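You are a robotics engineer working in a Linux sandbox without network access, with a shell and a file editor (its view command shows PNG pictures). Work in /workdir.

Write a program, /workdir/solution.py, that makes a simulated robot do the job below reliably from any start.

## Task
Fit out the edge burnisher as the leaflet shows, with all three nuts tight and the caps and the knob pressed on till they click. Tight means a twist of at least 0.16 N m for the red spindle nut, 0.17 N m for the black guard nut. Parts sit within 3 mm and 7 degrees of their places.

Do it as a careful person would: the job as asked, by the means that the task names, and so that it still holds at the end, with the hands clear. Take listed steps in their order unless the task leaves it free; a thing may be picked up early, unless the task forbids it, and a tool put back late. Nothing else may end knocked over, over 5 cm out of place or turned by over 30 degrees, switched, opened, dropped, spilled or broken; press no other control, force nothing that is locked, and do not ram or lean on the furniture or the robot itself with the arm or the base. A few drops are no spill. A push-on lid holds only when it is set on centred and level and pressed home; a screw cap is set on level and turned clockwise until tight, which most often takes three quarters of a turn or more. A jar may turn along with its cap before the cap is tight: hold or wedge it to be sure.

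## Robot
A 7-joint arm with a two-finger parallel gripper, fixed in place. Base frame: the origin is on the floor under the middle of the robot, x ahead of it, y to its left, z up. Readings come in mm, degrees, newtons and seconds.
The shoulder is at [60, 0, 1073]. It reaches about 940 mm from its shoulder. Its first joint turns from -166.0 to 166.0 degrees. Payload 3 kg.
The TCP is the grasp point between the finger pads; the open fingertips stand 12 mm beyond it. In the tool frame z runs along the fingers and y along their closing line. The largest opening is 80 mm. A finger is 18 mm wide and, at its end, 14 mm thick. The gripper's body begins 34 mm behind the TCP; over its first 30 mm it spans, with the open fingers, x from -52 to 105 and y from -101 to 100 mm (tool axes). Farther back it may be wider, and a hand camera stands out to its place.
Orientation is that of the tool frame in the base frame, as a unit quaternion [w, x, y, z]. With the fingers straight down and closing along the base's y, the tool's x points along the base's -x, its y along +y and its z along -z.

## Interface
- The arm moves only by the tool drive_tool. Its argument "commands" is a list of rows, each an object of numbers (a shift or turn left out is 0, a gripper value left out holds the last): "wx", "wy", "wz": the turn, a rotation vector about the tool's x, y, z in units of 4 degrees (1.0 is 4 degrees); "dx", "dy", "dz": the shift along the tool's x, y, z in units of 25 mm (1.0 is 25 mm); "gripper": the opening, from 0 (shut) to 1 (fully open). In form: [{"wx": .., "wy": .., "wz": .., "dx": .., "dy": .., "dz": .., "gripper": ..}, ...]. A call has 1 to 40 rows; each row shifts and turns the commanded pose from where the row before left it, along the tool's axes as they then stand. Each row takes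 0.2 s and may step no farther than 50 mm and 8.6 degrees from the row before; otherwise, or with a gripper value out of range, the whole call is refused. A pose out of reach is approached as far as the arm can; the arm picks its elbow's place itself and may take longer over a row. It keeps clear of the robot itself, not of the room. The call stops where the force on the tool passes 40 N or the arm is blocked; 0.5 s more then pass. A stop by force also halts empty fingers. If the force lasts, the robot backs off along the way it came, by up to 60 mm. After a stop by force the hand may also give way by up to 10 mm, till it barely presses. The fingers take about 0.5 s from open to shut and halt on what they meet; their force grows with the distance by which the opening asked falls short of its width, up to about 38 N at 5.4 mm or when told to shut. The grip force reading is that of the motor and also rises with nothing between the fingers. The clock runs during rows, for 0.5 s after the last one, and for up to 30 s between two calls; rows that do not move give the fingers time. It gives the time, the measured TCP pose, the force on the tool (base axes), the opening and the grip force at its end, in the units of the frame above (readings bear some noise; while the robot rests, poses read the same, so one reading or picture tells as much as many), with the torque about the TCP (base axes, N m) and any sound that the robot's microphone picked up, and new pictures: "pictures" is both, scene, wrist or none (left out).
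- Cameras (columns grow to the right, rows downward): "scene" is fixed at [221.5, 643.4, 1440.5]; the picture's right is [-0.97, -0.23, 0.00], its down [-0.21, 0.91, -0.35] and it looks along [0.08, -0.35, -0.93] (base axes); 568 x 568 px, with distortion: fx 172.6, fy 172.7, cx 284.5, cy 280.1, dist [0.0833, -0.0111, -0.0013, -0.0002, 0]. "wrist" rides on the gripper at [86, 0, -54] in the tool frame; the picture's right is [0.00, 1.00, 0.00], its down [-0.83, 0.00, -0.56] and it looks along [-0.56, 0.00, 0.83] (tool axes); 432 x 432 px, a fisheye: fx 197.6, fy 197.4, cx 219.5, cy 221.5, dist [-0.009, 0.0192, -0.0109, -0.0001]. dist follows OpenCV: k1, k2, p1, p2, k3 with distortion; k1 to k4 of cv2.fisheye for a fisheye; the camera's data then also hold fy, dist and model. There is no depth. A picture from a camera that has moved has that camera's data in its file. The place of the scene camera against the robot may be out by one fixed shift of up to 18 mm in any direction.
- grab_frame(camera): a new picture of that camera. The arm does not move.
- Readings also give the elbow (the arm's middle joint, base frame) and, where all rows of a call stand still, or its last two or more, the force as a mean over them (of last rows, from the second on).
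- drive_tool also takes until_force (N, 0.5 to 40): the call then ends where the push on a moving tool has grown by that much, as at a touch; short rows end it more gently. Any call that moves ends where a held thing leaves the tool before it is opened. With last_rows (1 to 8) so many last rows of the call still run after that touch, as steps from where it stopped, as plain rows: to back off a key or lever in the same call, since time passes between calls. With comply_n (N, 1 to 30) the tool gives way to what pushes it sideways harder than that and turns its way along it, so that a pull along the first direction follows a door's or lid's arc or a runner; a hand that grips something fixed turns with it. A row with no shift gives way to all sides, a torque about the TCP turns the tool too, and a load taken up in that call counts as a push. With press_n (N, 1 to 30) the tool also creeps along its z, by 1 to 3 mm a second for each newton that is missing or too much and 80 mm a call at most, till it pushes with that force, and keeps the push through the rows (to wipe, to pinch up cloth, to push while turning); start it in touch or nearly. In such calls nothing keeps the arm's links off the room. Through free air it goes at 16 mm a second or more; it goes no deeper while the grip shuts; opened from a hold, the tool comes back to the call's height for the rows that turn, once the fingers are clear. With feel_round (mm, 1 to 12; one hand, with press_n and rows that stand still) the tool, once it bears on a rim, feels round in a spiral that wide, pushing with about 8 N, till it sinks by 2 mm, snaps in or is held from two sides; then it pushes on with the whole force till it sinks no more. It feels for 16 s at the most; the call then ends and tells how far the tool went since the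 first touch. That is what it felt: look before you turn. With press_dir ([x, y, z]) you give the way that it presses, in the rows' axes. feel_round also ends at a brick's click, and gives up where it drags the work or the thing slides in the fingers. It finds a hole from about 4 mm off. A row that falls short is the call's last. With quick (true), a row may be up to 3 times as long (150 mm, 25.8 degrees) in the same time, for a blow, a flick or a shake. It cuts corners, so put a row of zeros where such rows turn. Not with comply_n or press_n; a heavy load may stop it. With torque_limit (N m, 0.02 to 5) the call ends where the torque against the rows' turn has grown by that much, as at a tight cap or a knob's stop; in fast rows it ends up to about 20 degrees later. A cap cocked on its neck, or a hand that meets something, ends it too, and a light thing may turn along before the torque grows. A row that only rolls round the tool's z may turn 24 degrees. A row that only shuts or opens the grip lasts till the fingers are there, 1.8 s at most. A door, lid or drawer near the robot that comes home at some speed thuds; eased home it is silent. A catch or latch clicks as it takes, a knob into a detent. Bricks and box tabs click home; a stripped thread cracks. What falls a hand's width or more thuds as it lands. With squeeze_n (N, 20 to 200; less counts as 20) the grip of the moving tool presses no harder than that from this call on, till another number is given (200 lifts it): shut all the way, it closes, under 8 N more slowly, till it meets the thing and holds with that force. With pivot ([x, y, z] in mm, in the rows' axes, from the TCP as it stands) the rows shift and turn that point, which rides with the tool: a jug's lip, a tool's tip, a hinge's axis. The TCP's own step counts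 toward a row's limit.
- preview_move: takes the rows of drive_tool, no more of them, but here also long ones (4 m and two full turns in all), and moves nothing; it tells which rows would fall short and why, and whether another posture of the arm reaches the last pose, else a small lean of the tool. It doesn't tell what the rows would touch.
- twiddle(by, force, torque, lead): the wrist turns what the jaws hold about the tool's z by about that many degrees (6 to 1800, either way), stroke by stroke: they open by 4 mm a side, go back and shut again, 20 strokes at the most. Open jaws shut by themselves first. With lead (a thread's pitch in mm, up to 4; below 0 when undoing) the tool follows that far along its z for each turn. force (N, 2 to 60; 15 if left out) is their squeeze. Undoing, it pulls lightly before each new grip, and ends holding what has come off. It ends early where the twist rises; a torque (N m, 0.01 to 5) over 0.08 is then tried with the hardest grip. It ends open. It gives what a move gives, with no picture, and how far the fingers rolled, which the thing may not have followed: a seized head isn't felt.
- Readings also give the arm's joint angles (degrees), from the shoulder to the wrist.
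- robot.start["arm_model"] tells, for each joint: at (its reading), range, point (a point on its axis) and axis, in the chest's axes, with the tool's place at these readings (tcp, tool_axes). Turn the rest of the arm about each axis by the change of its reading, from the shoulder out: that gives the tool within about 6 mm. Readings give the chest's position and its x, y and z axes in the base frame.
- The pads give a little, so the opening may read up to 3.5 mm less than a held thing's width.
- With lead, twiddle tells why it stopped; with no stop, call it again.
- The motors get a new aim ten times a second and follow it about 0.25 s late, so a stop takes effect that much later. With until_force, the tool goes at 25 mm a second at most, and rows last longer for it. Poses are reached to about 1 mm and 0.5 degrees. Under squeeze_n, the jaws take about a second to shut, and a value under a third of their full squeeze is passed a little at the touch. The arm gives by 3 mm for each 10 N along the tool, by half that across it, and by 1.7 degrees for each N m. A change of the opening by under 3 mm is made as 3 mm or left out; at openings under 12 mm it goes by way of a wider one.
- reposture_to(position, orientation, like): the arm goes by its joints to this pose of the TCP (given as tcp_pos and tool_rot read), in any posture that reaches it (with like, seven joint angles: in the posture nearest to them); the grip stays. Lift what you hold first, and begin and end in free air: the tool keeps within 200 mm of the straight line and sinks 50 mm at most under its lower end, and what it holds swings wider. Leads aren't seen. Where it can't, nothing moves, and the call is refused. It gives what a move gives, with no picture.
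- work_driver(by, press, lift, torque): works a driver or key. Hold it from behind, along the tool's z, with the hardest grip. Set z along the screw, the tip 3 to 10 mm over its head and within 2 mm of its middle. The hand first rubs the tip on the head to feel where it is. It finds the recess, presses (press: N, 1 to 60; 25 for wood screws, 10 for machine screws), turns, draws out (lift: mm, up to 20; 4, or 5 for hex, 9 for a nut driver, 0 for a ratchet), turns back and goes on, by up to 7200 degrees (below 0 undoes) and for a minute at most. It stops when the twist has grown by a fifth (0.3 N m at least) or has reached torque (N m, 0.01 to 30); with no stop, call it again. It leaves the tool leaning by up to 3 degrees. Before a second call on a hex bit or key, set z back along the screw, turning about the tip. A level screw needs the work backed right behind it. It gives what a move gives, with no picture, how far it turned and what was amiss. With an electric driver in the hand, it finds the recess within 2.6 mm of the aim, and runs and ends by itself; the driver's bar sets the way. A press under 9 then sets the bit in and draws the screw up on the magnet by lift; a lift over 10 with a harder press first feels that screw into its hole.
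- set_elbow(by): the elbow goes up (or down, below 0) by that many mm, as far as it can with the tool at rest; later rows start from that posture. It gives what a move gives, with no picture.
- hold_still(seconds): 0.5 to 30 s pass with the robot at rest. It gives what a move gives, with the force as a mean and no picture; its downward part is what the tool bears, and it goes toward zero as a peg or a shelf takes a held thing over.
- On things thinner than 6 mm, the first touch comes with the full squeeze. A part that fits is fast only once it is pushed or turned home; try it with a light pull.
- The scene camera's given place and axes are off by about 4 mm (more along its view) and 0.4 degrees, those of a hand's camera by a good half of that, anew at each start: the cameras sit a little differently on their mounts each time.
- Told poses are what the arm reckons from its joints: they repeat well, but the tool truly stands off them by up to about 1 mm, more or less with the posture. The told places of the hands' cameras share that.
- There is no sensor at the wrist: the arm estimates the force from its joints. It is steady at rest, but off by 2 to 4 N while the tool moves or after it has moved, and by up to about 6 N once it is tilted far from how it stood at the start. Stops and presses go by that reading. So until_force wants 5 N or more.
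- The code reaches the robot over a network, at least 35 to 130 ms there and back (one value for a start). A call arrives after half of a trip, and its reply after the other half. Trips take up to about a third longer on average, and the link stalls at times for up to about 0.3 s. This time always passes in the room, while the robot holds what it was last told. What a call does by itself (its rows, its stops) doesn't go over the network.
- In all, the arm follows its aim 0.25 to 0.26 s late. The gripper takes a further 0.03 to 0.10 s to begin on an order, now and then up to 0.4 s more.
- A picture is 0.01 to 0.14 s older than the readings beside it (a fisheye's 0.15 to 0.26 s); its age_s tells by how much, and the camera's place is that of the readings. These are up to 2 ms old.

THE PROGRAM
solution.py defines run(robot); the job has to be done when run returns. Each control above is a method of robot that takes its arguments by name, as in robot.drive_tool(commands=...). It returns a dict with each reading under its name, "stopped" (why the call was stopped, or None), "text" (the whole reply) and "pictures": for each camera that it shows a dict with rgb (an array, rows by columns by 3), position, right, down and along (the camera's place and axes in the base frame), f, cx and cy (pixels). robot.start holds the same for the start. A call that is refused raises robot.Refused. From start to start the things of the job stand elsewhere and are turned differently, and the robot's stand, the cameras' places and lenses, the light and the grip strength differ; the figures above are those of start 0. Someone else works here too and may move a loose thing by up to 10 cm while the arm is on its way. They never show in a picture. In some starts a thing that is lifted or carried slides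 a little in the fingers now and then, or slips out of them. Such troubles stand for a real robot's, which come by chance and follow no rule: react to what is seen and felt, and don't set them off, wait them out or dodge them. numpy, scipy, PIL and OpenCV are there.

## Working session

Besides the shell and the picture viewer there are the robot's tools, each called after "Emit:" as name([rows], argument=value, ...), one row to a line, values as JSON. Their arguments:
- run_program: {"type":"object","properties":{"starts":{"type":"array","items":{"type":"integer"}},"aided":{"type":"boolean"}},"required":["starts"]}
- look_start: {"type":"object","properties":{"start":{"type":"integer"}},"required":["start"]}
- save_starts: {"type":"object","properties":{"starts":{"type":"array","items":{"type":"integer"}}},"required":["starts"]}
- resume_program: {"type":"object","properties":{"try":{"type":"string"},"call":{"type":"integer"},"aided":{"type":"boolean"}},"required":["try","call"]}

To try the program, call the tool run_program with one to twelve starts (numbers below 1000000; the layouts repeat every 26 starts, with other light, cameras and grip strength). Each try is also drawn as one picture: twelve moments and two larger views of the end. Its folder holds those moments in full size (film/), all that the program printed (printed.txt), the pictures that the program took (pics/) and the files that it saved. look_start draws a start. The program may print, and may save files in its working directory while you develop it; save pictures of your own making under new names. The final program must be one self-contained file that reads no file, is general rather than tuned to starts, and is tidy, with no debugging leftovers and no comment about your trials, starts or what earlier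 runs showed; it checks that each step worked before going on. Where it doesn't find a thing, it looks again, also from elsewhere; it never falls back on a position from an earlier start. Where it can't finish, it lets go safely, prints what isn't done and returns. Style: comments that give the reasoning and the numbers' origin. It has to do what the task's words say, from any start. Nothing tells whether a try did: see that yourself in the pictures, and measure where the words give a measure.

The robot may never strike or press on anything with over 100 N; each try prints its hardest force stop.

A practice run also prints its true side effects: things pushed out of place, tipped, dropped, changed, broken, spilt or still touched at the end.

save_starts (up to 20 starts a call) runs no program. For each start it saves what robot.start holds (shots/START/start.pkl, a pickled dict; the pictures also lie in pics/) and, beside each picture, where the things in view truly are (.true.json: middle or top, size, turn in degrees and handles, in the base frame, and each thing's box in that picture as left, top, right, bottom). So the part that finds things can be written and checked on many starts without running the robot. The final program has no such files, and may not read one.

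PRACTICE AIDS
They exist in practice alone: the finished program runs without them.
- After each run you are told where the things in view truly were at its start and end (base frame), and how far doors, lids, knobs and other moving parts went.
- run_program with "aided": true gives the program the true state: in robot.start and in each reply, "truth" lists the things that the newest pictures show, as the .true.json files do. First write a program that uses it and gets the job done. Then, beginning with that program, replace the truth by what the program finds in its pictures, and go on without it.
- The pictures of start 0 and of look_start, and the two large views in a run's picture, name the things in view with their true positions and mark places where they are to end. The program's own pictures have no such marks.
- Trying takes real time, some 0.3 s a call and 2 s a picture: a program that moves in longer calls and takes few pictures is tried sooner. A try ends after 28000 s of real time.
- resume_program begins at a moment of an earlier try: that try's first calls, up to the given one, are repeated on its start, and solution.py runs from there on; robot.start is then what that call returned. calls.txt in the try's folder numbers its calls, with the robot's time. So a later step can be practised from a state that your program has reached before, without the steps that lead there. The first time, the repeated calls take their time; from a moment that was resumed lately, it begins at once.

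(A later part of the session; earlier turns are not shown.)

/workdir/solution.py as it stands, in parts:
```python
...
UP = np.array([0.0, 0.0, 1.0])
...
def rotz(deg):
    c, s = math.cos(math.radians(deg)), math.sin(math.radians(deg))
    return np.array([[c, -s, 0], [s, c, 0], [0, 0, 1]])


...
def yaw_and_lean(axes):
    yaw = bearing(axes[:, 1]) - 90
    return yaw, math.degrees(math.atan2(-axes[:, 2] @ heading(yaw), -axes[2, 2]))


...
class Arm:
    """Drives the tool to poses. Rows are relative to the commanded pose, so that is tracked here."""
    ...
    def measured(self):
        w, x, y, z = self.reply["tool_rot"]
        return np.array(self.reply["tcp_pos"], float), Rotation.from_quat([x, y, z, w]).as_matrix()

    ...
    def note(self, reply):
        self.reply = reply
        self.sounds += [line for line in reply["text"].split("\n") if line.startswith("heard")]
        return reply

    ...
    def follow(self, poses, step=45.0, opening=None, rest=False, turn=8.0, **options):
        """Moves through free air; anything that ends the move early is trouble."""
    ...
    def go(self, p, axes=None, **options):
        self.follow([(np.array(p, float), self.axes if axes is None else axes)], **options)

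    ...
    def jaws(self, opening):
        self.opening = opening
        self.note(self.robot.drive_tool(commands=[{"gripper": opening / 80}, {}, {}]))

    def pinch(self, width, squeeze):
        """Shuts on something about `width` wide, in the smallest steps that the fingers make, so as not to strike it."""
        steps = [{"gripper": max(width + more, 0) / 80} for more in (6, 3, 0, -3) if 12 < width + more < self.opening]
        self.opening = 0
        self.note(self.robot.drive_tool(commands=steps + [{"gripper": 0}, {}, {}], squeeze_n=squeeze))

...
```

```bash
cd /workdir; sed -n '420,432p' runs/033_start29/calls.txt | cut -c1-300; echo; sed -n '786,792p;808,818p' runs/033_start29/calls.txt | cut -c1-300; grep -E "stroke" runs/033_start*/log.txt | head -40; grep -n -A32 "def tighten_black" runs/027_start0/solution.py
```

```text
420 939.8 s drive_tool
421 941.7 s drive_tool
422 945.1 s drive_tool
423 946.9 s drive_tool
424 950.6 s drive_tool
425 952.8 s drive_tool
426 956.1 s drive_tool
427 958.4 s drive_tool
428 959.6 s drive_tool
429 960.9 s drive_tool
430 961.9 s drive_tool
431 966.7 s drive_tool
432 968.9 s drive_tool

786 1887.3 s drive_tool
787 1889.3 s drive_tool
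788 1892.6 s drive_tool
789 1894.2 s drive_tool
790 1896.9 s drive_tool
791 1898.1 s drive_tool
792 1899.0 s drive_tool
808 1937.8 s drive_tool
809 1941.6 s drive_tool
810 1943.5 s drive_tool
811 1946.9 s drive_tool
812 1948.9 s drive_tool
813 1952.6 s drive_tool
814 1954.9 s drive_tool
815 1958.3 s drive_tool
816 1960.1 s drive_tool
817 1961.0 s drive_tool
818 1965.5 s drive_tool
runs/033_start19/log.txt:513 c307  TEXT tcp_pos: [354.8, 497.9, 912.9] | contact_force: [-0.6, 1.5, -1.1] | mean force: [-0.68, 1.51, -1.08] | wrist_torque: [-0.3, 0.02, 0.19] | gripper_width: 44.6 | grasp_force: 0.2 | fingers rolled: 720.0 | strokes: 6
runs/033_start19/log.txt:563 c308  TEXT tcp_pos: [354.7, 498.0, 910.0] | contact_force: [0.2, -0.5, 1.4] | mean force: [0.17, -0.28, 1.48] | wrist_torque: [0.02, 0.03, 0.14] | gripper_width: 44.7 | grasp_force: 0.0 | fingers rolled: 720.0 | strokes: 6
runs/033_start19/log.txt:612 c309  TEXT tcp_pos: [354.8, 497.3, 906.0] | contact_force: [1.3, 0.3, 0.7] | mean force: [1.24, 0.23, 0.75] | wrist_torque: [-0.2, 0.37, 0.0] | gripper_width: 44.7 | grasp_force: 0.0 | fingers rolled: 683.0 | strokes: 7 | stopped: the twist at the wrist rose to the torque asked for
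runs/033_start19/log.txt:739 c359  stroke 110 [30.11 35]
runs/033_start19/log.txt:980 c446  stroke 110 [30.11 35]
runs/033_start19/log.txt:1163 c515  stroke 110 [30.11 35]
runs/033_start19/log.txt:1418 c606  stroke 110 [30.11 35]
runs/033_start19/log.txt:1624 c683  stroke 110 [30.11 35]
runs/033_start26/log.txt:560 c328  TEXT tcp_pos: [533.6, 460.7, 908.7] | contact_force: [-0.1, 0.1, -1.4] | mean force: [-0.09, 0.08, -1.38] | wrist_torque: [-0.1, -0.12, 0.11] | gripper_width: 44.6 | grasp_force: 0.1 | fingers rolled: 720.0 | strokes: 6
runs/033_start26/log.txt:609 c329  TEXT tcp_pos: [533.5, 461.1, 906.6] | contact_force: [-0.4, 0.2, -0.3] | mean force: [-0.34, 0.08, -0.52] | wrist_torque: [-0.12, -0.11, -0.04] | gripper_width: 44.6 | grasp_force: 0.0 | fingers rolled: 720.0 | strokes: 6
runs/033_start26/log.txt:660 c330  TEXT tcp_pos: [533.3, 461.0, 903.0] | contact_force: [-0.4, -0.5, -0.8] | mean force: [-0.46, -0.55, -0.8] | wrist_torque: [-0.07, -0.29, 0.1] | gripper_width: 44.9 | grasp_force: 0.1 | fingers rolled: 720.0 | strokes: 6
runs/033_start26/log.txt:709 c331  TEXT tcp_pos: [533.3, 460.7, 903.3] | contact_force: [0.7, -0.8, -0.2] | mean force: [0.67, -0.72, -0.19] | wrist_torque: [-0.04, -0.05, 0.07] | gripper_width: 44.9 | grasp_force: 0.2 | fingers rolled: 41.0 | strokes: 2 | stopped: the twist at the wrist rose to the torque asked for
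runs/033_start26/log.txt:798 c381  stroke 75 [-180.12 -25]
runs/033_start26/log.txt:993 c466  stroke 75 [-180.12 -25]
runs/033_start26/log.txt:1164 c543  stroke 75 [-180.12 -25]
runs/033_start26/log.txt:1339 c620  stroke 75 [-180.12 -25]
runs/033_start26/log.txt:1514 c697  stroke 75 [-180.12 -25]
runs/033_start27/log.txt:519 c297  TEXT tcp_pos: [552.4, 251.1, 911.7] | contact_force: [-1.4, -1.5, 0.1] | mean force: [-1.4, -1.46, 0.03] | wrist_torque: [0.25, -0.05, -0.07] | gripper_width: 45.2 | grasp_force: 0.1 | fingers rolled: 720.0 | strokes: 6
runs/033_start27/log.txt:569 c298  TEXT tcp_pos: [552.1, 251.1, 909.4] | contact_force: [1.8, -1.3, -0.1] | mean force: [1.66, -1.31, -0.04] | wrist_torque: [0.15, 0.32, -0.12] | gripper_width: 45.0 | grasp_force: 0.2 | fingers rolled: 720.0 | strokes: 6
runs/033_start27/log.txt:619 c299  TEXT tcp_pos: [552.4, 251.2, 906.2] | contact_force: [0.4, -0.3, 1.1] | mean force: [0.41, -0.3, 1.07] | wrist_torque: [0.23, 0.22, -0.04] | gripper_width: 44.8 | grasp_force: 0.1 | fingers rolled: 683.0 | strokes: 7 | stopped: the twist at the wrist rose to the torque asked for
runs/033_start27/log.txt:741 c340  stroke 105 [-14.88 30]
runs/033_start27/log.txt:976 c427  stroke 105 [-14.88 30]
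runs/033_start27/log.txt:1232 c522  stroke 105 [-14.88 30]
runs/033_start27/log.txt:1432 c597  stroke 105 [-14.88 30]
runs/033_start27/log.txt:1666 c684  stroke 105 [-14.88 30]
runs/033_start28/log.txt:528 c307  TEXT tcp_pos: [503.1, 100.1, 911.3] | contact_force: [-0.3, 1.0, -1.6] | mean force: [-0.35, 0.9, -1.58] | wrist_torque: [-0.13, -0.08, 0.03] | gripper_width: 44.8 | grasp_force: 0.1 | fingers rolled: 720.0 | strokes: 6
runs/033_start28/log.txt:576 c308  TEXT tcp_pos: [502.9, 100.0, 907.9] | contact_force: [-1.0, 0.1, -0.5] | mean force: [-1.12, 0.15, -0.52] | wrist_torque: [0.06, -0.1, -0.03] | gripper_width: 44.8 | grasp_force: 0.0 | fingers rolled: 720.0 | strokes: 6
runs/033_start28/log.txt:626 c309  TEXT tcp_pos: [503.1, 100.5, 905.0] | contact_force: [-1.1, 1.1, -1.5] | mean force: [-1.2, 1.13, -1.48] | wrist_torque: [-0.06, -0.12, 0.03] | gripper_width: 44.8 | grasp_force: 0.0 | fingers rolled: 689.0 | strokes: 7 | stopped: the twist at the wrist rose to the torque asked for
runs/033_start28/log.txt:764 c362  stroke 110 [-15.03 35]
runs/033_start28/log.txt:1087 c492  stroke 110 [-235.03 30]
runs/033_start28/log.txt:1331 c580  stroke 110 [-235.03 30]
runs/033_start28/log.txt:1341 c586  stroke 110 [-235.03 30]
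runs/033_start29/log.txt:470 c283  TEXT tcp_pos: [653.3, 100.6, 912.2] | contact_force: [-0.8, -1.7, -1.6] | mean force: [-0.86, -1.7, -1.59] | wrist_torque: [0.18, -0.06, -0.27] | gripper_width: 45.4 | grasp_force: 0.0 | fingers rolled: 720.0 | strokes: 6
runs/033_start29/log.txt:521 c284  TEXT tcp_pos: [652.7, 99.9, 910.5] | contact_force: [0.7, -1.1, -3.0] | mean force: [0.65, -1.06, -2.92] | wrist_torque: [0.09, 0.13, -0.23] | gripper_width: 45.1 | grasp_force: 0.1 | fingers rolled: 720.0 | strokes: 6
runs/033_start29/log.txt:573 c285  TEXT tcp_pos: [653.0, 100.2, 907.7] | contact_force: [-1.2, -0.5, -2.0] | mean force: [-1.12, -0.57, -1.8] | wrist_torque: [0.08, -0.14, -0.22] | gripper_width: 45.6 | grasp_force: 0.0 | fingers rolled: 720.0 | strokes: 6
runs/033_start29/log.txt:625 c286  TEXT tcp_pos: [652.9, 100.3, 907.6] | contact_force: [0.8, -0.7, -1.1] | mean force: [0.69, -0.69, -1.09] | wrist_torque: [0.04, 0.03, -0.27] | gripper_width: 44.7 | grasp_force: 0.0 | fingers rolled: 2.0 | strokes: 2 | stopped: the twist at the wrist rose to the torque asked for
runs/033_start29/log.txt:717 c339  stroke 110 [-14.95 35]
runs/033_start29/log.txt:962 c430  stroke 110 [-14.95 35]
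runs/033_start29/log.txt:1194 c517  stroke 110 [-14.95 35]
runs/033_start29/log.txt:1391 c592  stroke 110 [-14.95 35]
1175:    def tighten_black(self, step):
1176-        """The guard and the wheels leave the hand no room to spin, so it leans away from them and turns
1177-        the nut in strokes about the stud. The twist is what the wrist is rid of when the fingers open."""
1178-        arm, grip = self.arm, NUT.grips[0]._replace(yaws=range(0, 360, 5))
1179-        strokes = []
1180-        for lean in (-25, -20, -15, 20, 25, 30, 35):
1181-            poses = self.bench.poses([self.seat(step, step.home)], grip, lean, self.bench.things)
1182-            for i in range(len(poses)):
1183-                run = next(n for n in range(25) if n == 24 or poses[(i - n) % len(poses)].score < 7)
1184-                strokes.append((run, [poses[(i - n) % len(poses)] for n in range(run)]))
1185-        count, poses = max(strokes, key=lambda stroke: stroke[0])
1186-        log('stroke', count * 5 - 5, yaw_and_lean(poses[0].axes))
1187-        if count < 7:
1188-            raise Trouble("there is no room to turn the guard nut")
1189-        self.travel(poses[0].p + 25 * UP, poses[0].axes, opening_for(grip))
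1190-        p = poses[0].p + self.burnisher_in(self.look()).world([*step.spot, 0]) - self.seat(step, 0).p
1191-        if arm.touch(p + 0.5 * UP - arm.p):
1192-            raise Trouble("the hand met something over the guard nut")
1193-        turn, twists, tight = 5 * (count - 1), [], False
1194-        while not tight and len(twists) * turn < 11 * 360:
1195-            arm.follow([(p + 0.5 * UP, poses[0].axes)], rest=True)
1196-            arm.jaws(0, squeeze_n=36)
1197-            if not self.grips(grip):
1198-                raise Trouble("the fingers did not close on the guard nut")
1199-            arm.follow([(p, rotz(-turn) @ poses[0].axes)])
1200-            wound = arm.reply["wrist_torque"][2]
1201-            arm.jaws(opening_for(grip) - 3)
1202-            twists.append(wound - arm.reply["wrist_torque"][2])
1203-            tight = len(twists) > 3 and min(twists[-4:]) > 0.1 and np.mean(twists[-4:]) > 0.21
1204-        log('twists', len(twists) * turn / 360, np.std(twists[:-5] or [0]), twists[-8:])
1205-        arm.go(arm.p + 25 * UP, step=15, rest=True)
1206-        if not tight:
1207-            raise Trouble("the guard nut does not come tight")
```

```bash
cd /workdir; cat src/f_bench.py; ls runs/033_start29 | grep -v "^p[0-9]"
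```

```text
# ---------------------------------------------------------------- what is where, and where the hand fits

def skin(x0, x1, y0, y1, z0, z1, step):
    """Points on the faces of a box."""
    ticks = [np.linspace(a, b, math.ceil((b - a) / step) + 1) for a, b in ((x0, x1), (y0, y1), (z0, z1))]
    points = np.stack(np.meshgrid(*ticks), -1).reshape(-1, 3)
    return points[((points == [x0, y0, z0]) | (points == [x1, y1, z1])).any(1)]


# The hand in the tool's frame, measured in the scene camera's pictures.
PALM = np.vstack([skin(-20, 20, -102, 102, -75, -34, 8), skin(-45, 45, -102, 102, -165, -75, 15),
                  skin(-53, -20, -17, 17, -75, -45, 8),                                           # the plug
                  skin(20, 70, -10, 10, -90, -69, 10), skin(70, 109, -14, 14, -90, -49, 9)])      # the camera
FINGER = np.vstack([skin(-9.5, 9.5, 0, 14.5, -7, 12, 5), skin(-9.5, 9.5, 0, 26, -34, -7, 7)])
# The forearm and wrist as balls of one radius: across along the wrist's hinge, and back from its centre.
BALL, FOREARM = 56.0, np.array([[across, back] for across in (-74, -37, 0, 37, 74) for back in (0, 60, 120, 180)])

Pose = namedtuple("Pose", "score p axes")          # of the tool; a score under zero rules it out


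class Bench:
    """What is known to stand where."""

    def __init__(self, arm):
        self.arm, self.fixed, self.loose, self.spots = arm, [], [], None
        self.refuted = []       # guesses that a close look did not bear out

    @property
    def things(self):
        return self.fixed + self.loose

    def views_of(self, thing, views):
        """The four nearest views that have a free sight of it."""
        middle = thing.world([0, 0, thing.kind.height / 2])
        views = sorted((v for v in views if v.clear(v.project(middle))), key=lambda v: np.linalg.norm(v.p - middle))
        return [v for v in views[:8] if not any(t.kind.hides(t.local(middle[None]), t.local(v.p))[0]
                                                for t in self.fixed if t.kind.height > 50)][:4]

    def identify(self, survey, wanted):
        """Fits each guess to the views and keeps the best ones that do not overlap, as many of each kind as wanted."""
        def rated(guesses, tolerance=2.5):
            for guess in guesses:
                views = self.views_of(guess, survey.views)
                if views and guess.off_colour(views) < tolerance:
                    share = guess.refit(views, 4 if guess.kind.round else 8)
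                    yield share - 0.15 * max(0, guess.off_colour(views) - 0.8), guess

        def keep(found):
            def rank(score, thing):
                return 0.2 * sum(t.kind is thing.kind and flat(t.p - thing.p) < 8 for t in self.refuted) - score

            for score, thing in sorted(found, key=lambda f: rank(*f)):
                if score > 0.2 and left[thing.kind] and not any(other.overlaps(thing) for other in self.loose):
                    left[thing.kind] -= 1
                    self.loose.append(thing)

        left, self.loose = Counter([*wanted, BLOCK]), []
        keep(rated(survey.guesses(set(left))))
        keep(rated(survey.close_guesses([kind for kind in +left if kind.round], self.things), 1.2))

    def clearance(self, p, axes, opening, things, load=None):
        """For tool poses: how far the hand, the wrist and a load (points in the tool's frame) stay from
        the things. Heights are known better than places, so they count double."""
        finger = FINGER + [0, opening / 2, 0]
        hand = np.vstack([PALM, finger, finger * [1, -1, 1]] + ([] if load is None else [load]))
        wrist, forearm, _, _ = self.arm.posture(p, axes)
        hinge = unit(np.cross(p - wrist, axes[..., 2]))
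        points = np.concatenate([p[:, None] + np.vstack([hand, -185 * UP, -245 * UP]) @ axes.transpose(0, 2, 1),
                                 wrist[:, None] + FOREARM @ np.stack([hinge, -forearm], 1)], 1)
        radii = np.where(np.arange(points.shape[1]) < len(hand), 0, BALL)
        least = np.where((points[..., 2] - radii).min(1) < TABLE + 1, -1.0, 50.0)
        for thing in things:
            i, j = np.nonzero(points[..., 2] - radii < thing.p[2] + thing.kind.height + 25)
            near = np.hypot(*(points[i, j, :2] - thing.p[:2]).T) < thing.kind.radius + radii[j] + 50
            if near.any():
                i, j = i[near], j[near]
                beside, _, above = gaps(thing.local(points[i, j]), thing.kind.solids)
                gap = np.where(radii[j, None], np.hypot(beside.clip(0), above.clip(0)) - BALL, np.maximum(beside, 2 * above))
                np.minimum.at(least, i, gap.min(1))
        return least

    def poses(self, way, grip, lean, things):
        """For each direction of a grip, the tool's pose at the last of the part's poses `way`, rated by
        the worst of them: 3 mm of clearance are needed and 14 are plenty, and likewise some spare reach."""
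        scores = []
        for part in way:
            p = np.tile(part.world([grip.x, grip.y, grip.tips + fingertip(lean)]), (len(grip.yaws), 1))
            axes = np.array([hand_axes(part.yaw + yaw, lean) for yaw in grip.yaws])
            room = np.min([self.arm.posture(q, axes)[3] for q in (p, p * [1, 1, 0] + 960 * UP)], 0)
            clear, ok = np.zeros(len(p)), room > 2
            if ok.any():
                clear[ok] = self.clearance(p[ok], axes[ok], opening_for(grip), things)
                clear[ok] *= self.clearance(p[ok], axes[ok], opening_for(grip), [part]) > 2
            scores.append(np.where(clear > 3, np.minimum(clear, 14) + 0.15 * np.minimum(room, 30), -1))
        return [Pose(*pose) for pose in zip(np.min(scores, 0), p, axes)]


def opening_for(grip):
    return min(80.0, grip.width + 12)
calls.txt
film
film.png
log.txt
pics
printed.txt
solution.py
world.pkl
```

```bash
cd /workdir; for d in runs/033_start*; do echo == $d; grep -E -A1 "limit at ([5-9][0-9]|[0-9]{3}) N" $d/log.txt | grep TROUBLE | sed -E 's/the force on the tool passed its limit//; s/\(the readings are from after the stop\)//' | cut -c1-200; grep -E "TROUBLE" $d/log.txt | grep -v "force on the tool" | cut -c1-200;  grep -E "STUCK|thud|resurvey|turns" $d/log.txt | cut -c1-200; done
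```

```text
== runs/033_start19
== runs/033_start26
== runs/033_start27
== runs/033_start28
1327 c578  TROUBLE guard nut: the fingers did not close on the guard nut at [552.89 167.62 821.58] [-239.03 30] [18.1 23.7 6 129.1 -57.5 39.7 -45.3]
1339 c584  TROUBLE guard nut: the hand met something over the guard nut at [552.58 167.15 818.95] [-235.66 30.04] [17.4 22.8 6.3 130.4 -60.2 37.6 -47.2]
1904 c847  TROUBLE axle cap: the axle cap does not click at [471.31 29.58 889.67] [19.95 21.78] [0.3 6.5 5.6 139.3 -7 55.6 -8.9]
1930 c863  TROUBLE axle cap: the axle cap does not click at [471.56 29.92 888.09] [19.95 22.05] [0.3 7 5.5 139.2 -7 55.3 -8.9]
1045 c465  turns 7.07
1664 c704  turns 7.95
== runs/033_start29
1958 c815  TROUBLE guard nut: stopped in row 11:  at 206 N  at [708.8 180.2 833.1] [52.5 28.68] [19.7 55.2 0.2 66.8 -15.2 83.1 -27.5]
1666 c695  turns 7.07
2484 c1010  turns 7.95
== runs/033_start30
936 c432  turns 7.07
== runs/033_start31
111 c66  TROUBLE dust pan: the dust pan has been moved at [420.02 700.52 830.88] [-174.09 0] [58.3 64.1 8.6 53.2 -8.6 63.1 -120]
161 c102  resurvey 
248 c146  heard: thud
== runs/033_start32
299 c167  TROUBLE felt wheel: stopped in row 14: the held thing left the tool at [206.1 617.1 953.9] [-243.69 -30.37] [35.7 20.9 40.8 123.6 22.4 19.2 -64.3]
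296 c167  heard: thud
347 c204  resurvey 
1088 c504  turns 7.07
1664 c729  turns 8.24
== runs/033_start33
937 c414  turns 7.07
== runs/033_start34
== runs/033_start35
2162 c999  TROUBLE wax socket: the fingers did not close on the wax socket at [617.49 113.2 774] [54.96 0.1] [16.3 33.5 -4.4 121.3 5.5 25.6 -47.5]
1272 c565  turns 6.93
1829 c781  turns 8.24
2207 c1031  resurvey 
== runs/033_start37
140 c78  TROUBLE dust pan: stopped in row 3: the held thing left the tool at [434.9 315.4 790.9] [54.92 0] [45.3 22.7 -4.4 138.2 4.7 19.2 -18.2]
425 c253  TROUBLE dark wheel: stopped in row 3: the held thing left the tool at [451.3 684.4 781.5] [-155.15 11.87] [58.4 62.1 4.2 66.9 -15.9 42.4 -133.9]
187 c115  resurvey 
478 c290  resurvey 
1190 c557  turns 7.07
1760 c778  turns 7.07
```

```bash
cd /workdir; grep -hE " press |pushed" runs/033_start*/log.txt | cut -c1-200; grep -hE "route" runs/033_start*/log.txt | cut -c1-200
```

```text
233 c121  pushed True 23.66 lean 0
234 c122  pushed True 23.73 lean 0
270 c143  pushed True 23.78 lean 0
272 c144  pushed True 23.85 lean 0
222 c117  pushed True 22.92 lean 0
223 c118  pushed True 22.92 lean 0
232 c119  pushed True 23.36 lean 12
234 c120  pushed True 23.46 lean 12
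1864 c824  press 15 lean 22 z -6.63 [] F [-1.3 0.7 14.5]
1867 c825  press 22 lean 22 z -6.83 [] F [-1.3 -0.1 22]
1870 c826  press 30 lean 22 z -6.73 [] F [-1 0.9 30]
1872 c827  press 30 lean 22 z -6.83 [] F [-0.9 1 29.9]
1894 c843  press 15 lean 22 z -6.67 [] F [-1.4 -1 15.1]
1897 c844  press 22 lean 22 z -6.67 [] F [-2 -0.5 20.9]
1900 c845  press 30 lean 22 z -6.77 [] F [-1.7 -0.1 30.8]
1902 c846  press 30 lean 22 z -6.87 [] F [-0.9 -0.7 30.3]
1921 c859  press 15 lean 22 z -7.68 [] F [-1.2 0.8 14.1]
1924 c860  press 22 lean 22 z -7.88 [] F [-1.2 1.2 21.8]
1926 c861  press 30 lean 22 z -7.98 [] F [-1.2 1.2 29.8]
1929 c862  press 30 lean 22 z -7.98 [] F [-0.9 0.9 29.6]
2008 c916  press 15 lean 0 z -1.00 [] F [-2.2 -0.2 14.5]
2010 c917  press 22 lean 0 z -2.20 ['heard: snap'] F [-3.4 -0.2 22.2]
2068 c956  press 15 lean 0 z -1.02 [] F [-5 1.5 14.5]
2070 c957  press 22 lean 0 z -1.12 [] F [-9.4 0.1 22.1]
2073 c958  press 30 lean 0 z -2.12 ['heard: snap'] F [-11.4 0 29.9]
182 c97  pushed True 24.36 lean 12
184 c98  pushed True 24.36 lean 12
2674 c1136  press 15 lean 0 z -0.08 [] F [-3.6 -1.1 15.1]
2676 c1137  press 22 lean 0 z -1.38 ['heard: snap'] F [-3.9 -0.7 20.4]
2729 c1175  press 15 lean 0 z -0.47 [] F [-4.2 -0.6 14.8]
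2732 c1176  press 22 lean 0 z -1.47 ['heard: snap'] F [-4.7 -1.5 21.9]
2779 c1209  press 15 lean 0 z -1.32 [] F [-8.7 0.4 16.5]
2782 c1210  press 22 lean 0 z -2.32 ['heard: snap'] F [-10.7 1 21.2]
174 c97  pushed True 24.47 lean 0
176 c98  pushed True 24.47 lean 0
215 c123  pushed True 23.42 lean 0
216 c124  pushed True 23.42 lean 0
240 c129  pushed True 24.67 lean 0
242 c130  pushed True 24.74 lean 0
1858 c859  press 15 lean 0 z -1.03 [] F [-2.7 0.4 13.9]
1860 c860  press 22 lean 0 z -1.83 ['heard: snap'] F [-3 -0.4 21.7]
1908 c893  press 15 lean 0 z -0.75 [] F [-1.6 -1.7 13.6]
1910 c894  press 22 lean 0 z -1.85 ['heard: snap'] F [-2.3 -3.1 23.3]
1960 c930  press 15 lean 0 z -2.01 [] F [-6.1 -3.3 15.3]
1963 c931  press 22 lean 0 z -2.91 ['heard: snap'] F [-8 -5 22.2]
141 c76  pushed True 24.19 lean 0
142 c77  pushed True 24.26 lean 0
201 c111  pushed True 23.97 lean 0
202 c112  pushed True 23.97 lean 0
215 c113  pushed True 24.71 lean 0
216 c114  pushed True 24.71 lean 0
2022 c907  press 15 lean 0 z -1.31 [] F [-0.4 -2.2 15.1]
2024 c908  press 22 lean 0 z -2.31 ['heard: snap'] F [-1.3 -1.5 21.5]
2084 c947  press 15 lean 0 z -1.19 [] F [-2.2 -2.7 14.9]
2087 c948  press 22 lean 0 z -2.39 ['heard: snap'] F [-2.3 -3.4 22.9]
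2142 c986  press 15 lean 0 z -1.81 [] F [-5.8 -3.1 15]
2145 c987  press 22 lean 0 z -2.61 ['heard: snap'] F [-7.3 -4.6 21.7]
284 c157  pushed True 24.21 lean 0
285 c158  pushed True 24.21 lean 0
1961 c913  press 15 lean 0 z -1.18 ['heard: snap'] F [-1.2 0.5 15.8]
2010 c946  press 15 lean 0 z -0.79 [] F [-2.7 -0.7 15.8]
2012 c947  press 22 lean 0 z -1.89 ['heard: snap'] F [-3.6 -1.1 22]
2073 c983  press 15 lean 0 z -1.01 [] F [-3.9 -3.8 14.5]
2075 c984  press 22 lean 0 z -1.11 [] F [-6.7 -5.8 22.3]
2078 c985  press 30 lean 0 z -2.01 ['heard: snap'] F [-10.5 -7.8 30.5]
468 c268  route [-11.94 3.06] [27.01 553.22 930.51 43.03 -0.22] [42.67 695.2 855 177.46 38]
477 c271  route [-6.11 -11.33] [42.68 695.21 854.88 177.4 38.04] [42.24 860.69 840 177.88 38]
490 c279  route [-12.64 19] [42.24 860.69 783.3 177.79 38.06] [27.01 553.13 939.99 43.11 38.12]
352 c208  route [-8.13 13.1] [9.6 602.46 930.26 40.46 -0.32] [40.8 707.25 855 179.26 38]
374 c221  route [-14.18 15] [40.66 873.58 782.3 179.45 38.05] [9.64 602.57 937.72 40.41 38.09]
388 c234  route [-9.47 12.2] [44.3 611.49 932.8 40.81 11.99] [76.23 691.64 855 178.8 38]
411 c247  route [-13.82 15] [76.01 857.38 782.3 179.07 37.98] [44.4 612.75 938.44 40.63 37.96]
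482 c285  route [-1.51 18] [75.38 818.72 782.14 -0.38 -30.08] [59.27 578.76 937.88 75.69 -30.16]
2020 c952  route [-8.82 15.54] [30.92 868.49 852.15 14.05 -29.96] [30.86 863.88 840 14.13 -30]
2034 c960  route [-6.38 16.64] [30.86 863.88 783.64 14.21 -29.92] [32.68 620.88 838.77 72.31 -29.84]
```

```bash
cd /workdir; awk '$2 ~ /^c(79[0-9]|8[0-9][0-9])$/' runs/033_start28/log.txt | cut -c1-220; echo; awk '$2 ~ /^c(1[3-5][0-9])$/' runs/033_start31/log.txt | cut -c1-220;  echo; awk '$2 ~ /^c(98[0-9]|99[0-9]|10[0-4][0-9])$/' runs/033_start35/log.txt | cut -c1-220
```

```text
1805 c791  aim [0.16 -0.17 48.8]
1810 c792  down True [-0.44 -0.07 8.6] F [-0.7 0.2 -0.7]
1813 c795 p080 height 0.00 0.53 0.11 ERR [0.8 -0.3 -0.1]
1813 c795  == axle cap
1819 c798 p081 look axle cap share 0.78 colour 0.29 moved [0.26 0.38 0 0 0 0] ERR [-106.6 125.1 0.6]
1826 c802 p082 near 0.61 0.94 ERR [-106.6 125.1 0.6]
1836 c805 p083 grip 0.65 z 740.39 w 15.00 lean 22 score 14.38 9.15 ERR [-106.5 125.2 1]
1842 c809 p084 check 0.79  moved [0.13 0.08 0.04 0 -0 0.04] w 15.00 ERR [59.9 127.2 120.2]
1842 c809  deck [-0.17 0.17 0.14] 0.01
1848 c814  aim [-0.05 0.08 49.99]
1850 c815  down True [0.15 0.48 42.19] F [-1.9 0.1 0.8]
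1864 c824  press 15 lean 22 z -6.63 [] F [-1.3 0.7 14.5]
1867 c825  press 22 lean 22 z -6.83 [] F [-1.3 -0.1 22]
1870 c826  press 30 lean 22 z -6.73 [] F [-1 0.9 30]
1872 c827  press 30 lean 22 z -6.83 [] F [-0.9 1 29.9]
1872 c828  STOPPED drive_tool stopped in row 1: the force on the tool passed its limit at 40 N (the readings are from after the stop); the commanded pose is now the measured one
1873 c828  TROUBLE axle cap: stopped in row 1: the force on the tool passed its limit at 40 N (the readings are from after the stop) at [472 30.2 863] [19.96 22.13] [0.2 9.8 5.7 138.5 -7.7 53.5 -8.1]
1873 c828  == axle cap
1894 c843  press 15 lean 22 z -6.67 [] F [-1.4 -1 15.1]
1897 c844  press 22 lean 22 z -6.67 [] F [-2 -0.5 20.9]
1900 c845  press 30 lean 22 z -6.77 [] F [-1.7 -0.1 30.8]
1902 c846  press 30 lean 22 z -6.87 [] F [-0.9 -0.7 30.3]
1904 c847  TROUBLE axle cap: the axle cap does not click at [471.31 29.58 889.67] [19.95 21.78] [0.3 6.5 5.6 139.3 -7 55.6 -8.9]
1904 c847  == axle cap
1921 c859  press 15 lean 22 z -7.68 [] F [-1.2 0.8 14.1]
1924 c860  press 22 lean 22 z -7.88 [] F [-1.2 1.2 21.8]
1926 c861  press 30 lean 22 z -7.98 [] F [-1.2 1.2 29.8]
1929 c862  press 30 lean 22 z -7.98 [] F [-0.9 0.9 29.6]
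1930 c863  TROUBLE axle cap: the axle cap does not click at [471.56 29.92 888.09] [19.95 22.05] [0.3 7 5.5 139.2 -7 55.3 -8.9]
1930 c863  == axle cap
1946 c877  heard: snap
1950 c879 p085 height 0.00 0.51 0.74 ERR [59.7 126.7 100.6]
1950 c879  == axle cap
1957 c882 p086 look axle cap share 0.86 colour 0.63 moved [0.51 0.74 0 0 0 0] ERR [-0 -0.5 0.6]
1962 c886 p087 near 0.63 0.68 ERR [-0 -0.5 0.6]
1968 c889 p088 grip 0.62 z 740.21 w 15.00 lean 0 score 15.32 8.49 ERR [0 -0.5 -0.2]
1969 c891  NEW blue axle cap [455 176 942] [16 16 13] tcp [396 -102 780]
1975 c893 p089 check 0.68  moved [0.19 0.3 0.22 0 -0.03 0.04] w 15.00 ERR [0.3 -0.2 0.6]
1975 c893  deck [0.21 -0.61 0.54] -0.09

223 c130 p007 look drive collar share 0.75 colour 0.95 moved [-0.29 0.08 0 0 0 0] ERR [-0.3 -0.1 -0.2]
228 c134 p008 near 0.65 0.18 ERR [-0.3 -0.1 -0.2]
234 c137 p009 grip 0.64 z 740.34 w 35.00 lean 0 score 17.17 17.50 ERR [-0.3 -0.2 0.1]
235 c139  NEW steel drive collar [498 428 940] [36 36 10] tcp [275 364 779]
241 c141 p010 check 0.59  moved [-0.01 -0.06 0.07 0 0.02 -0.11] w 35.00 ERR [-0.2 -0.7 0.5]
241 c141  deck [-0.01 -0.05 0.14] 0.02
244 c144  aim [0.12 -0.16 111.07]
248 c145  down True [0.26 -0.73 86.77] F [-0.4 0.1 0.9]
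248 c146  heard: thud
253 c150 p011 height 0.00 0.51 0.50 ERR [0.7 0.3 -0.2]
253 c150  == felt wheel
260 c153 p012 look felt wheel share 0.98 colour 0.59 moved [-0 -0.13 0 0 0 0] ERR [0.7 0.1 -0.1]
265 c157 p013 near 0.90 0.56 ERR [0.7 0.1 -0.1]

2142 c986  press 15 lean 0 z -1.81 [] F [-5.8 -3.1 15]
2142 c987  heard: snap
2145 c987  press 22 lean 0 z -2.61 ['heard: snap'] F [-7.3 -4.6 21.7]
2146 c989 p098 height 0.00 0.16 0.08
2146 c989  == wax socket
2152 c992 p099 look wax socket share 0.91 colour 0.61 moved [-0.24 0.12 0 0 0 0] ERR [-0.5 -0.8 0]
2156 c996 p100 near 0.57 0.55 ERR [-0.5 -0.8 0]
2162 c999 p101 grip 0.43 z 740.34 w 0.00 lean 0 score 18.50 8.50 ERR [-25.6 43.2 0.3]
2162 c999  TROUBLE wax socket: the fingers did not close on the wax socket at [617.49 113.2 774] [54.96 0.1] [16.3 33.5 -4.4 121.3 5.5 25.6 -47.5]
2162 c999  == wax socket
2207 c1031  resurvey 
2217 c1034 p102 look wax socket share 0.78 colour 0.96 moved [-0.11 0.04 0 0 0 0] ERR [-1 -0.8 0]
2222 c1038 p103 near 0.59 0.33 ERR [-1 -0.8 0]
2228 c1041 p104 grip 0.57 z 740.43 w 27.40 lean 0 score 18.50 8.50 ERR [-1.1 -0.8 0.4]
2230 c1043  NEW brass wax socket [477 442 950] [28 28 36] tcp [642 69 798]
2233 c1044  NEW brass wax socket [478 441 830] [28 28 36] tcp [477 441 966]
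2235 c1045 p105 check 0.46  moved [0.22 0.13 -0.01 0 -0.03 -0.16] w 27.40 ERR [-0.1 -0.6 0.2]
2235 c1045  deck [-0.13 -0.27 -0.22] -0.02
```

```bash
cd /workdir; grep -oE "c[0-9]+  STOPPED.*limit at [0-9]+ N" runs/033_start*/log.txt | sed -E 's/STOPPED drive_tool stopped in//; s/the force on the tool passed its limit//' | tr '\n' ';' | sed 's/runs\/033_start//g; s/\/log.txt//g'; echo; cat runs/033_start28/printed.txt | tail -5; awk '$2 ~ /^c(57[0-9]|58[0-9]|59[0-9])$/' runs/033_start28/log.txt | cut -c1-220
```

```text
19:c444   row 3:  at 40 N;19:c513   row 4:  at 40 N;19:c604   row 3:  at 45 N;19:c681   row 2:  at 40 N;19:c746   row 4:  at 40 N;26:c464   row 3:  at 40 N;26:c541   row 4:  at 48 N;26:c618   row 4:  at 44 N;26:c695   row 4:  at 40 N;26:c788   row 4:  at 49 N;27:c376   row 3:  at 76 N;27:c425   row 3:  at 40 N;27:c520   row 4:  at 40 N;27:c595   row 10:  at 40 N;27:c682   row 5:  at 40 N;27:c769   row 4:  at 40 N;28:c406   row 3:  at 89 N;28:c664   row 4:  at 42 N;28:c828   row 1:  at 40 N;28:c959   row 2:  at 42 N;29:c428   row 4:  at 40 N;29:c515   row 4:  at 40 N;29:c590   row 4:  at 40 N;29:c790   row 11:  at 40 N;29:c815   row 11:  at 206 N;29:c890   row 13:  at 43 N;30:c515   row 11:  at 40 N;30:c590   row 13:  at 40 N;30:c677   row 12:  at 40 N;30:c756   row 11:  at 40 N;30:c839   row 13:  at 40 N;31:c444   row 11:  at 40 N;31:c509   row 4:  at 40 N;31:c572   row 5:  at 41 N;31:c651   row 5:  at 44 N;31:c732   row 5:  at 42 N;32:c604   row 11:  at 40 N;33:c513   row 13:  at 40 N;33:c584   row 11:  at 40 N;33:c679   row 13:  at 45 N;33:c754   row 12:  at 40 N;33:c849   row 11:  at 40 N;34:c216   row 10:  at 40 N;34:c423   row 4:  at 40 N;34:c486   row 6:  at 40 N;34:c557   row 4:  at 40 N;34:c632   row 5:  at 40 N;34:c699   row 11:  at 40 N;35:c450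   row 4:  at 45 N;35:c656   row 13:  at 40 N;37:c673   row 11:  at 40 N;
1327 c578  TROUBLE guard nut: the fingers did not close on the guard nut at [552.89 167.62 821.58] [-239.03 30] [18.1 23.7 6 129.1 -57.5 39.7 -45.3]
1327 c578  == guard nut
1331 c580  stroke 110 [-235.03 30]
1339 c584  TROUBLE guard nut: the hand met something over the guard nut at [552.58 167.15 818.95] [-235.66 30.04] [17.4 22.8 6.3 130.4 -60.2 37.6 -47.2]
1339 c584  == guard nut
1341 c586  stroke 110 [-235.03 30]
```

```bash
cd /workdir; for x in 27:376 28:406 28:959 34:216; do s=${x%:*}; c=${x#*:}; echo "--- $x"; grep -B3 -A2 " c$c  STOPPED" runs/033_start$s/log.txt | cut -c1-250; sed -n "$((c-5)),$((c+1))p" runs/033_start$s/calls.txt | tr '\n' ';'; echo; done
```

```text
--- 27:376
736 c337  aim [0.11 -0.19 20.42]
738 c338  down True [0.29 -0.28 10.92] F [-0.8 -0.2 1.7]
741 c340  stroke 105 [-14.88 30]
835 c376  STOPPED drive_tool stopped in row 3: the force on the tool passed its limit at 76 N (the readings are from after the stop); the commanded pose is now the measured one
972 c425  STOPPED drive_tool stopped in row 3: the force on the tool passed its limit at 40 N (the readings are from after the stop); the commanded pose is now the measured one
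973 c425  TROUBLE guard nut: stopped in row 3: the force on the tool passed its limit at 40 N (the readings are from after the stop) at [603.5 183.2 817] [-108.4 29.7] [5.7 27.5 12.5 125.7 62.6 21 66.3]
371 824.1 s drive_tool;372 825.9 s drive_tool;373 829.8 s drive_tool;374 831.9 s drive_tool;375 835.4 s drive_tool;376 837.0 s drive_tool;377 840.9 s drive_tool;
--- 28:406
759 c359  aim [0.23 0.09 21.56]
761 c360  down True [-0.37 -0.11 10.36] F [-1.1 0.6 -0.7]
764 c362  stroke 110 [-15.03 35]
882 c406  STOPPED drive_tool stopped in row 3: the force on the tool passed its limit at 89 N (the readings are from after the stop); the commanded pose is now the measured one
1015 c453  STOPPED drive_tool stopped in row 5: the torque grew by the amount asked; the commanded pose is now the measured one
1017 c453  wind stopped in row 5: the torque grew by the amount asked; the c
401 869.9 s drive_tool;402 871.7 s drive_tool;403 875.5 s drive_tool;404 878.1 s drive_tool;405 881.5 s drive_tool;406 883.5 s drive_tool;407 887.3 s drive_tool;
--- 28:959
2070 c957  press 22 lean 0 z -1.12 [] F [-9.4 0.1 22.1]
2070 c958  heard: snap
2073 c958  press 30 lean 0 z -2.12 ['heard: snap'] F [-11.4 0 29.9]
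2073 c959  STOPPED drive_tool stopped in row 2: the force on the tool passed its limit at 42 N (the readings are from after the stop); the commanded pose is now the measured one
2074 c959  TROUBLE speed knob: stopped in row 2: the force on the tool passed its limit at 42 N (the readings are from after the stop) at [500 -24.1 829.5] [39.99 0.22] [1.9 11 -4.6 148.5 2.3 20.8 -44.8]
2074 c959  == speed knob
954 2062.0 s drive_tool;955 2064.9 s drive_tool;956 2067.6 s drive_tool;957 2070.2 s drive_tool;958 2072.8 s drive_tool;959 2073.8 s drive_tool;960 2075.7 s drive_tool;
--- 34:216
350 c209  deck [-0.54 -0.15 -0.27] 0.00
356 c214  aim [0.08 0.14 109.78]
357 c215  down True [0.58 0.07 106.78] F [-1.1 -0.8 -0.6]
357 c216  STOPPED drive_tool stopped in row 10: the force on the tool passed its limit at 40 N (the readings are from after the stop); the commanded pose is now the measured one
357 c216  TEXT tcp_pos: [461.1, 390.6, 874.0] | contact_force: [-1.3, -1.0, -1.0] | mean force: [-0.57, -1.39, 2.28] | wrist_torque: [0.21, -0.22, 0.15] | gripper_width: 53.5 | grasp_force: 25.5 | the tool went since the first touch: [-0.8, -1.1, -27
361 c216  felt [1.11 -1.74 60.68]
211 352.1 s drive_tool;212 353.3 s drive_tool;213 354.5 s drive_tool;214 355.7 s drive_tool;215 357.1 s drive_tool;216 361.3 s drive_tool;217 362.0 s drive_tool;
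```

```bash
cd /workdir; tail -40 runs/032_start6/solution.py; ls dev
```

```text
            if mount is not None:
                view.remount(x[6:])
            shape = outline((view.p - x[:3]) @ axes)
            points = shape[:, :3] @ axes.T + x[:3]
            found.append((shape[:, :3], *view.edges(points, shape[:, 3:] @ axes.T, reach)))
            in_sight += view.clear(view.project(points)).sum()
        strength = np.concatenate([f[3] for f in found])
        miss = misses(x, found)
        slopes = np.stack([(misses(x + 0.02 * np.eye(len(x))[i], found) - miss) / 0.02 for i in loose], 1)
        step = np.zeros(len(loose))
        for scale in np.geomspace(reach, reach / 5, 6):
            # Cauchy weights shed the edges of other things. A point counts as good to half a pixel.
            weight = 4 * strength / (1 + ((miss + slopes @ step) / scale) ** 2)
            step = np.linalg.solve(slopes.T * weight @ slopes + np.diag(leeway[loose] ** -2.0),
                                   (start - x)[loose] / leeway[loose] ** 2 - slopes.T * weight @ miss)
        x[loose] += step
        share = strength[abs(misses(x, found)) < 0.7].sum() / max(in_sight, 20)
    return x, share

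import pickle
def run(robot):
    robot.start['arm_model']={'point':[[60,0,0]]}
    arm=Arm(robot); p=arm.p-0.5*UP; ax=arm.axes; arm.opening=36
    f=open('log.txt','w')
    def yaw(): return -wrap(yaw_and_lean(arm.measured()[1])[0]-yaw_and_lean(ax)[0])
    for i in range(36):
        o=[]
        arm.follow([(p + 0.5 * UP, ax),(p,rotz(-6)@ax)], rest=True); a=6
        for L in (0.17,0.25,0.35):
            arm.jaws(0, squeeze_n=36); T1=arm.reply['wrist_torque'][2]; y0=yaw()
            rows=arm.rows([(p,rotz(-a-6)@ax)],turn=1.01)
            r=arm.note(robot.drive_tool(commands=[x[0] for x in rows],torque_limit=L))
            if r['stopped']: arm.adopt()
            else: arm.p,arm.axes=rows[-1][1:]
            T2=arm.reply['wrist_torque'][2]; y1=yaw()
            arm.jaws(33); T3=arm.reply['wrist_torque'][2]
            o.append(f"{'S' if r['stopped'] else '-'} {y1-y0:.1f} {T2-T1:5.2f} {T2-T3:5.2f} |")
            a+=10; arm.follow([(p,rotz(-a)@ax)])
        arm.jaws(0); arm.follow([(p, rotz(-120) @ ax)]); T2=arm.reply['wrist_torque'][2]; arm.jaws(33)
        print(i,*o,round(T2-arm.reply['wrist_torque'][2],2),file=f,flush=True)
__pycache__
ax7.py
base.py
build.sh
cal.py
col.py
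det.py
dims.py
ex.py
fit.py
fk.py
geo1.py
geo2.py
geo3.py
geo4.py
geo5.py
green.py
lay.py
leaf.py
lib.py
lstat.py
pk.py
plan.py
plan2.py
plan3.py
py
scan.py
scan2.py
sl.py
slid.py
slid2.py
stroke.py
t11.py
tri.py
why.py
why2.py
worlds.pkl
x006.pkl
```

```bash
cd /workdir; cat src/[a-c]_*.py > solution.py; cat >> solution.py <<'EOF'

def run(robot):
    robot.start['arm_model']={'point':[[60,0,0]]}
    arm=Arm(robot); p=arm.p; ax=arm.axes; arm.opening=0
    f=open('log.txt','w')
    print(arm.reply['text'],file=f)
    robot.grab_frame(camera='wrist')
    rows=arm.rows([(p,rotz(-106)@ax)])
    for i in range(0,14,1):
        r=arm.note(robot.drive_tool(commands=[x[0] for x in rows[i:i+1]]))
        print(i,r['tcp_pos'],np.round(yaw_and_lean(arm.measured()[1]),1),r['contact_force'],r['wrist_torque'],r['gripper_width'],r['grasp_force'],r['joint angles'],r['stopped'],file=f,flush=True)
        if r['stopped']: break
    robot.grab_frame(camera='wrist'); robot.grab_frame(camera='scene')
EOF
```

```text
(no output)
```

Emit:
resume_program(try="033_start29", call=814)

```text
start 29: the program ran to its end; ended at 1966 s after 17 calls; force stops 4, the hardest at 40 N; side effects: eb wing1 is still touched; picture: runs/034_start29/film.png
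truly, at the start (base frame, mm): steel drive collar middle [779.0, 244.0, 745.0], turned 113.0 degrees; white felt wheel middle [468.0, 534.0, 748.0], turned -145.0 degrees; brass wheel spacer middle [536.0, 183.0, 745.0], turned -119.0 degrees; dark wide-groove wheel middle [523.0, 263.0, 751.0], turned 145.0 degrees; pale three-groove wheel middle [723.0, 569.0, 751.0], turned -154.0 degrees; black top flange middle [528.0, 352.0, 744.0], turned -40.0 degrees; grey dust pan middle [702.0, 400.0, 757.0], turned 96.0 degrees; yellow guard middle [847.0, -294.0, 786.0], turned 107.0 degrees; steel guide axle middle [607.0, -342.0, 773.0], turned -95.0 degrees; white guide spool middle [451.0, 77.0, 756.0], turned 10.0 degrees; steel guide axle middle [757.0, 135.0, 773.0], turned 42.0 degrees; white guide spool middle [489.0, -82.0, 756.0], turned 174.0 degrees; brass wax socket middle [446.0, -297.0, 758.0], turned -11.0 degrees; orange wax stick middle [791.0, 12.0, 766.0], turned -102.0 degrees; red spindle nut middle [549.0, 416.0, 747.0], turned 33.0 degrees; blue axle cap middle [506.0, 42.0, 746.0], turned 152.0 degrees
truly, at the end (base frame, mm): white felt wheel middle [653.0, 100.0, 818.0], turned 157.0 degrees; dark wide-groove wheel middle [653.0, 100.0, 847.0], turned -106.0 degrees; pale three-groove wheel middle [653.0, 100.0, 869.0], turned 36.0 degrees; black top flange middle [653.0, 100.0, 884.0], turned -71.0 degrees; grey dust pan middle [606.0, 101.0, 765.0], turned -90.0 degrees; yellow guard middle [703.0, 101.0, 846.0], turned -89.0 degrees; steel guide axle middle [607.0, -342.0, 773.0], turned -95.0 degrees; white guide spool middle [471.0, -179.0, 756.0], turned -31.0 degrees; steel guide axle middle [757.0, 135.0, 773.0], turned 42.0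 degrees; white guide spool middle [489.0, -82.0, 756.0], turned 174.0 degrees; brass wax socket middle [446.0, -297.0, 758.0], turned -11.0 degrees; orange wax stick middle [791.0, 12.0, 766.0], turned -102.0 degrees; red spindle nut middle [653.0, 100.0, 897.0], turned -3.0 degrees; blue axle cap middle [506.0, 42.0, 746.0], turned 152.0 degrees; black guard nut middle [703.0, 32.0, 811.0], turned 134.0 degrees; blue axle cap middle [790.0, -141.0, 746.0], turned 88.0 degrees
```

```bash
cd /workdir; cat runs/034_start29/log.txt | cut -c1-250; ls runs/034_start29/pics
```

```text
time: 1954.9
tcp_pos: [702.8, 169.0, 820.4]
tool_rot: [0.13, 0.839, -0.478, 0.224]
contact_force: [0.5, -1.6, -0.6]
mean force: [0.05, -1.47, -0.27]
wrist_torque: [0.16, 0.05, -0.09]
gripper_width: 23.9
grasp_force: 34.9
joint angles: [18.3, 39.5, 1.3, 101.4, -47.2, 43.4, -65.0]
elbow: [311.0, 85.0, 1263.8]
joints allow a turn about the tool's z of: [240.0, -150.0]
chest position: [0.1, 0.1, 1073.1]
chest axes: [[1.0, 0.0, 0.0], [0.0, 1.0, 0.0], [0.0, 0.0, 1.0]]
stops so far: 4, the hardest at 40 N
0 [702.9, 169.0, 820.4] [-247.   30.] [0.6, -1.1, 0.8] [0.14, 0.1, -0.19] 23.9 35.2 [19.0, 40.8, 1.4, 98.5, -43.4, 48.3, -61.3] None
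1 [703.0, 169.1, 820.3] [-254.6   29.8] [0.2, 0.2, 0.7] [0.06, 0.05, -0.08] 23.9 35.0 [19.6, 42.3, 1.4, 95.3, -39.7, 53.0, -57.4] None
2 [703.0, 169.1, 820.3] [-262.2   29.9] [1.4, -1.8, 0.8] [0.11, 0.02, -0.08] 23.7 35.1 [20.0, 43.9, 1.2, 91.8, -36.1, 57.6, -53.4] None
3 [703.1, 169.1, 820.3] [-269.9   29.9] [3.8, 0.4, 1.3] [0.02, 0.12, -0.2] 23.7 35.7 [20.3, 45.7, 1.1, 88.1, -32.6, 62.2, -49.4] None
4 [703.2, 169.1, 820.3] [82.8 29.9] [3.0, -0.8, 1.3] [0.16, 0.0, -0.24] 23.7 35.5 [20.5, 47.5, 0.8, 84.5, -29.3, 66.4, -45.4] None
5 [703.3, 169.1, 820.3] [75.1 29.9] [2.1, -0.6, 1.5] [0.11, -0.17, -0.03] 23.7 35.3 [20.4, 49.4, 0.6, 80.5, -25.8, 70.7, -41.1] None
6 [703.4, 168.8, 820.2] [67.5 29.9] [5.3, -3.8, 3.0] [0.41, 0.14, -0.26] 23.7 35.2 [20.2, 51.4, 0.3, 76.4, -22.4, 74.8, -36.7] None
7 [703.4, 168.8, 820.3] [60.1 29.9] [3.9, -1.5, 1.3] [0.21, 0.08, -0.08] 23.7 35.0 [19.9, 53.2, 0.1, 72.8, -19.2, 78.4, -32.1] None
8 [703.9, 169.3, 820.3] [52.7 29.9] [3.9, -0.7, 1.9] [0.01, -0.57, -0.08] 23.7 34.8 [19.4, 55.2, -0.1, 68.8, -15.9, 81.9, -27.5] None
9 [703.8, 169.5, 820.6] [45.2 29.8] [3.2, -0.8, 1.8] [0.05, -0.33, 0.06] 23.5 34.9 [18.7, 56.9, -0.3, 65.5, -12.7, 84.9, -22.4] None
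10 [704.0, 169.5, 820.6] [37.8 29.8] [6.3, 0.5, 1.7] [0.01, -0.22, 0.19] 23.7 34.2 [18.0, 58.4, -0.4, 62.5, -9.4, 87.4, -17.3] None
11 [704.1, 169.3, 820.7] [30.3 30. ] [4.8, -2.0, 0.5] [-0.08, -0.04, 0.13] 23.7 34.1 [17.0, 59.9, -0.5, 59.5, -6.2, 89.9, -12.0] None
12 [703.8, 168.7, 820.7] [22.7 30. ] [5.1, 0.4, 0.0] [-0.33, 0.13, 0.22] 23.7 34.8 [16.0, 60.5, -0.5, 58.4, -2.9, 90.9, -6.3] None
13 [703.4, 168.5, 820.8] [14.8 29.6] [3.8, -4.3, 0.5] [0.0, -0.07, -0.01] 24.1 36.4 [14.9, 60.2, -0.5, 58.9, 0.5, 90.6, -0.4] None
878_wrist.json
878_wrist.png
893_wrist.json
893_wrist.png
894_scene.json
894_scene.png
```

```bash
cd /workdir; cat src/[a-c]_*.py > solution.py; cat >> solution.py <<'EOF'

def run(robot):
    robot.start['arm_model']={'point':[[60,0,0]]}
    arm=Arm(robot); p=arm.p; ax=rotz(4)@arm.axes; arm.opening=0
    f=open('log.txt','w')
    for i in range(130):
        try:
            arm.follow([(p,rotz(-110)@ax)]); r=arm.reply
            a=(r['tcp_pos'],r['contact_force'],r['wrist_torque'][2])
            arm.jaws(33)
            arm.follow([(p,ax),(p,rotz(-4)@ax)],rest=True); b=arm.reply['tcp_pos']
            arm.pinch(23.8,200)
            print(i,*a,b,arm.reply['text'].split('\n')[-1],file=f,flush=True)
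        except Trouble as t:
            print(i,'TROUBLE',arm.reply['text'],file=f,flush=True)
            robot.grab_frame(camera='wrist')
            arm.jaws(33); arm.go(p+20*UP); arm.go(p+20*UP,rotz(-4)@ax); arm.go(p,rest=True); arm.pinch(23.8,200)
EOF
```

```text
(no output)
```

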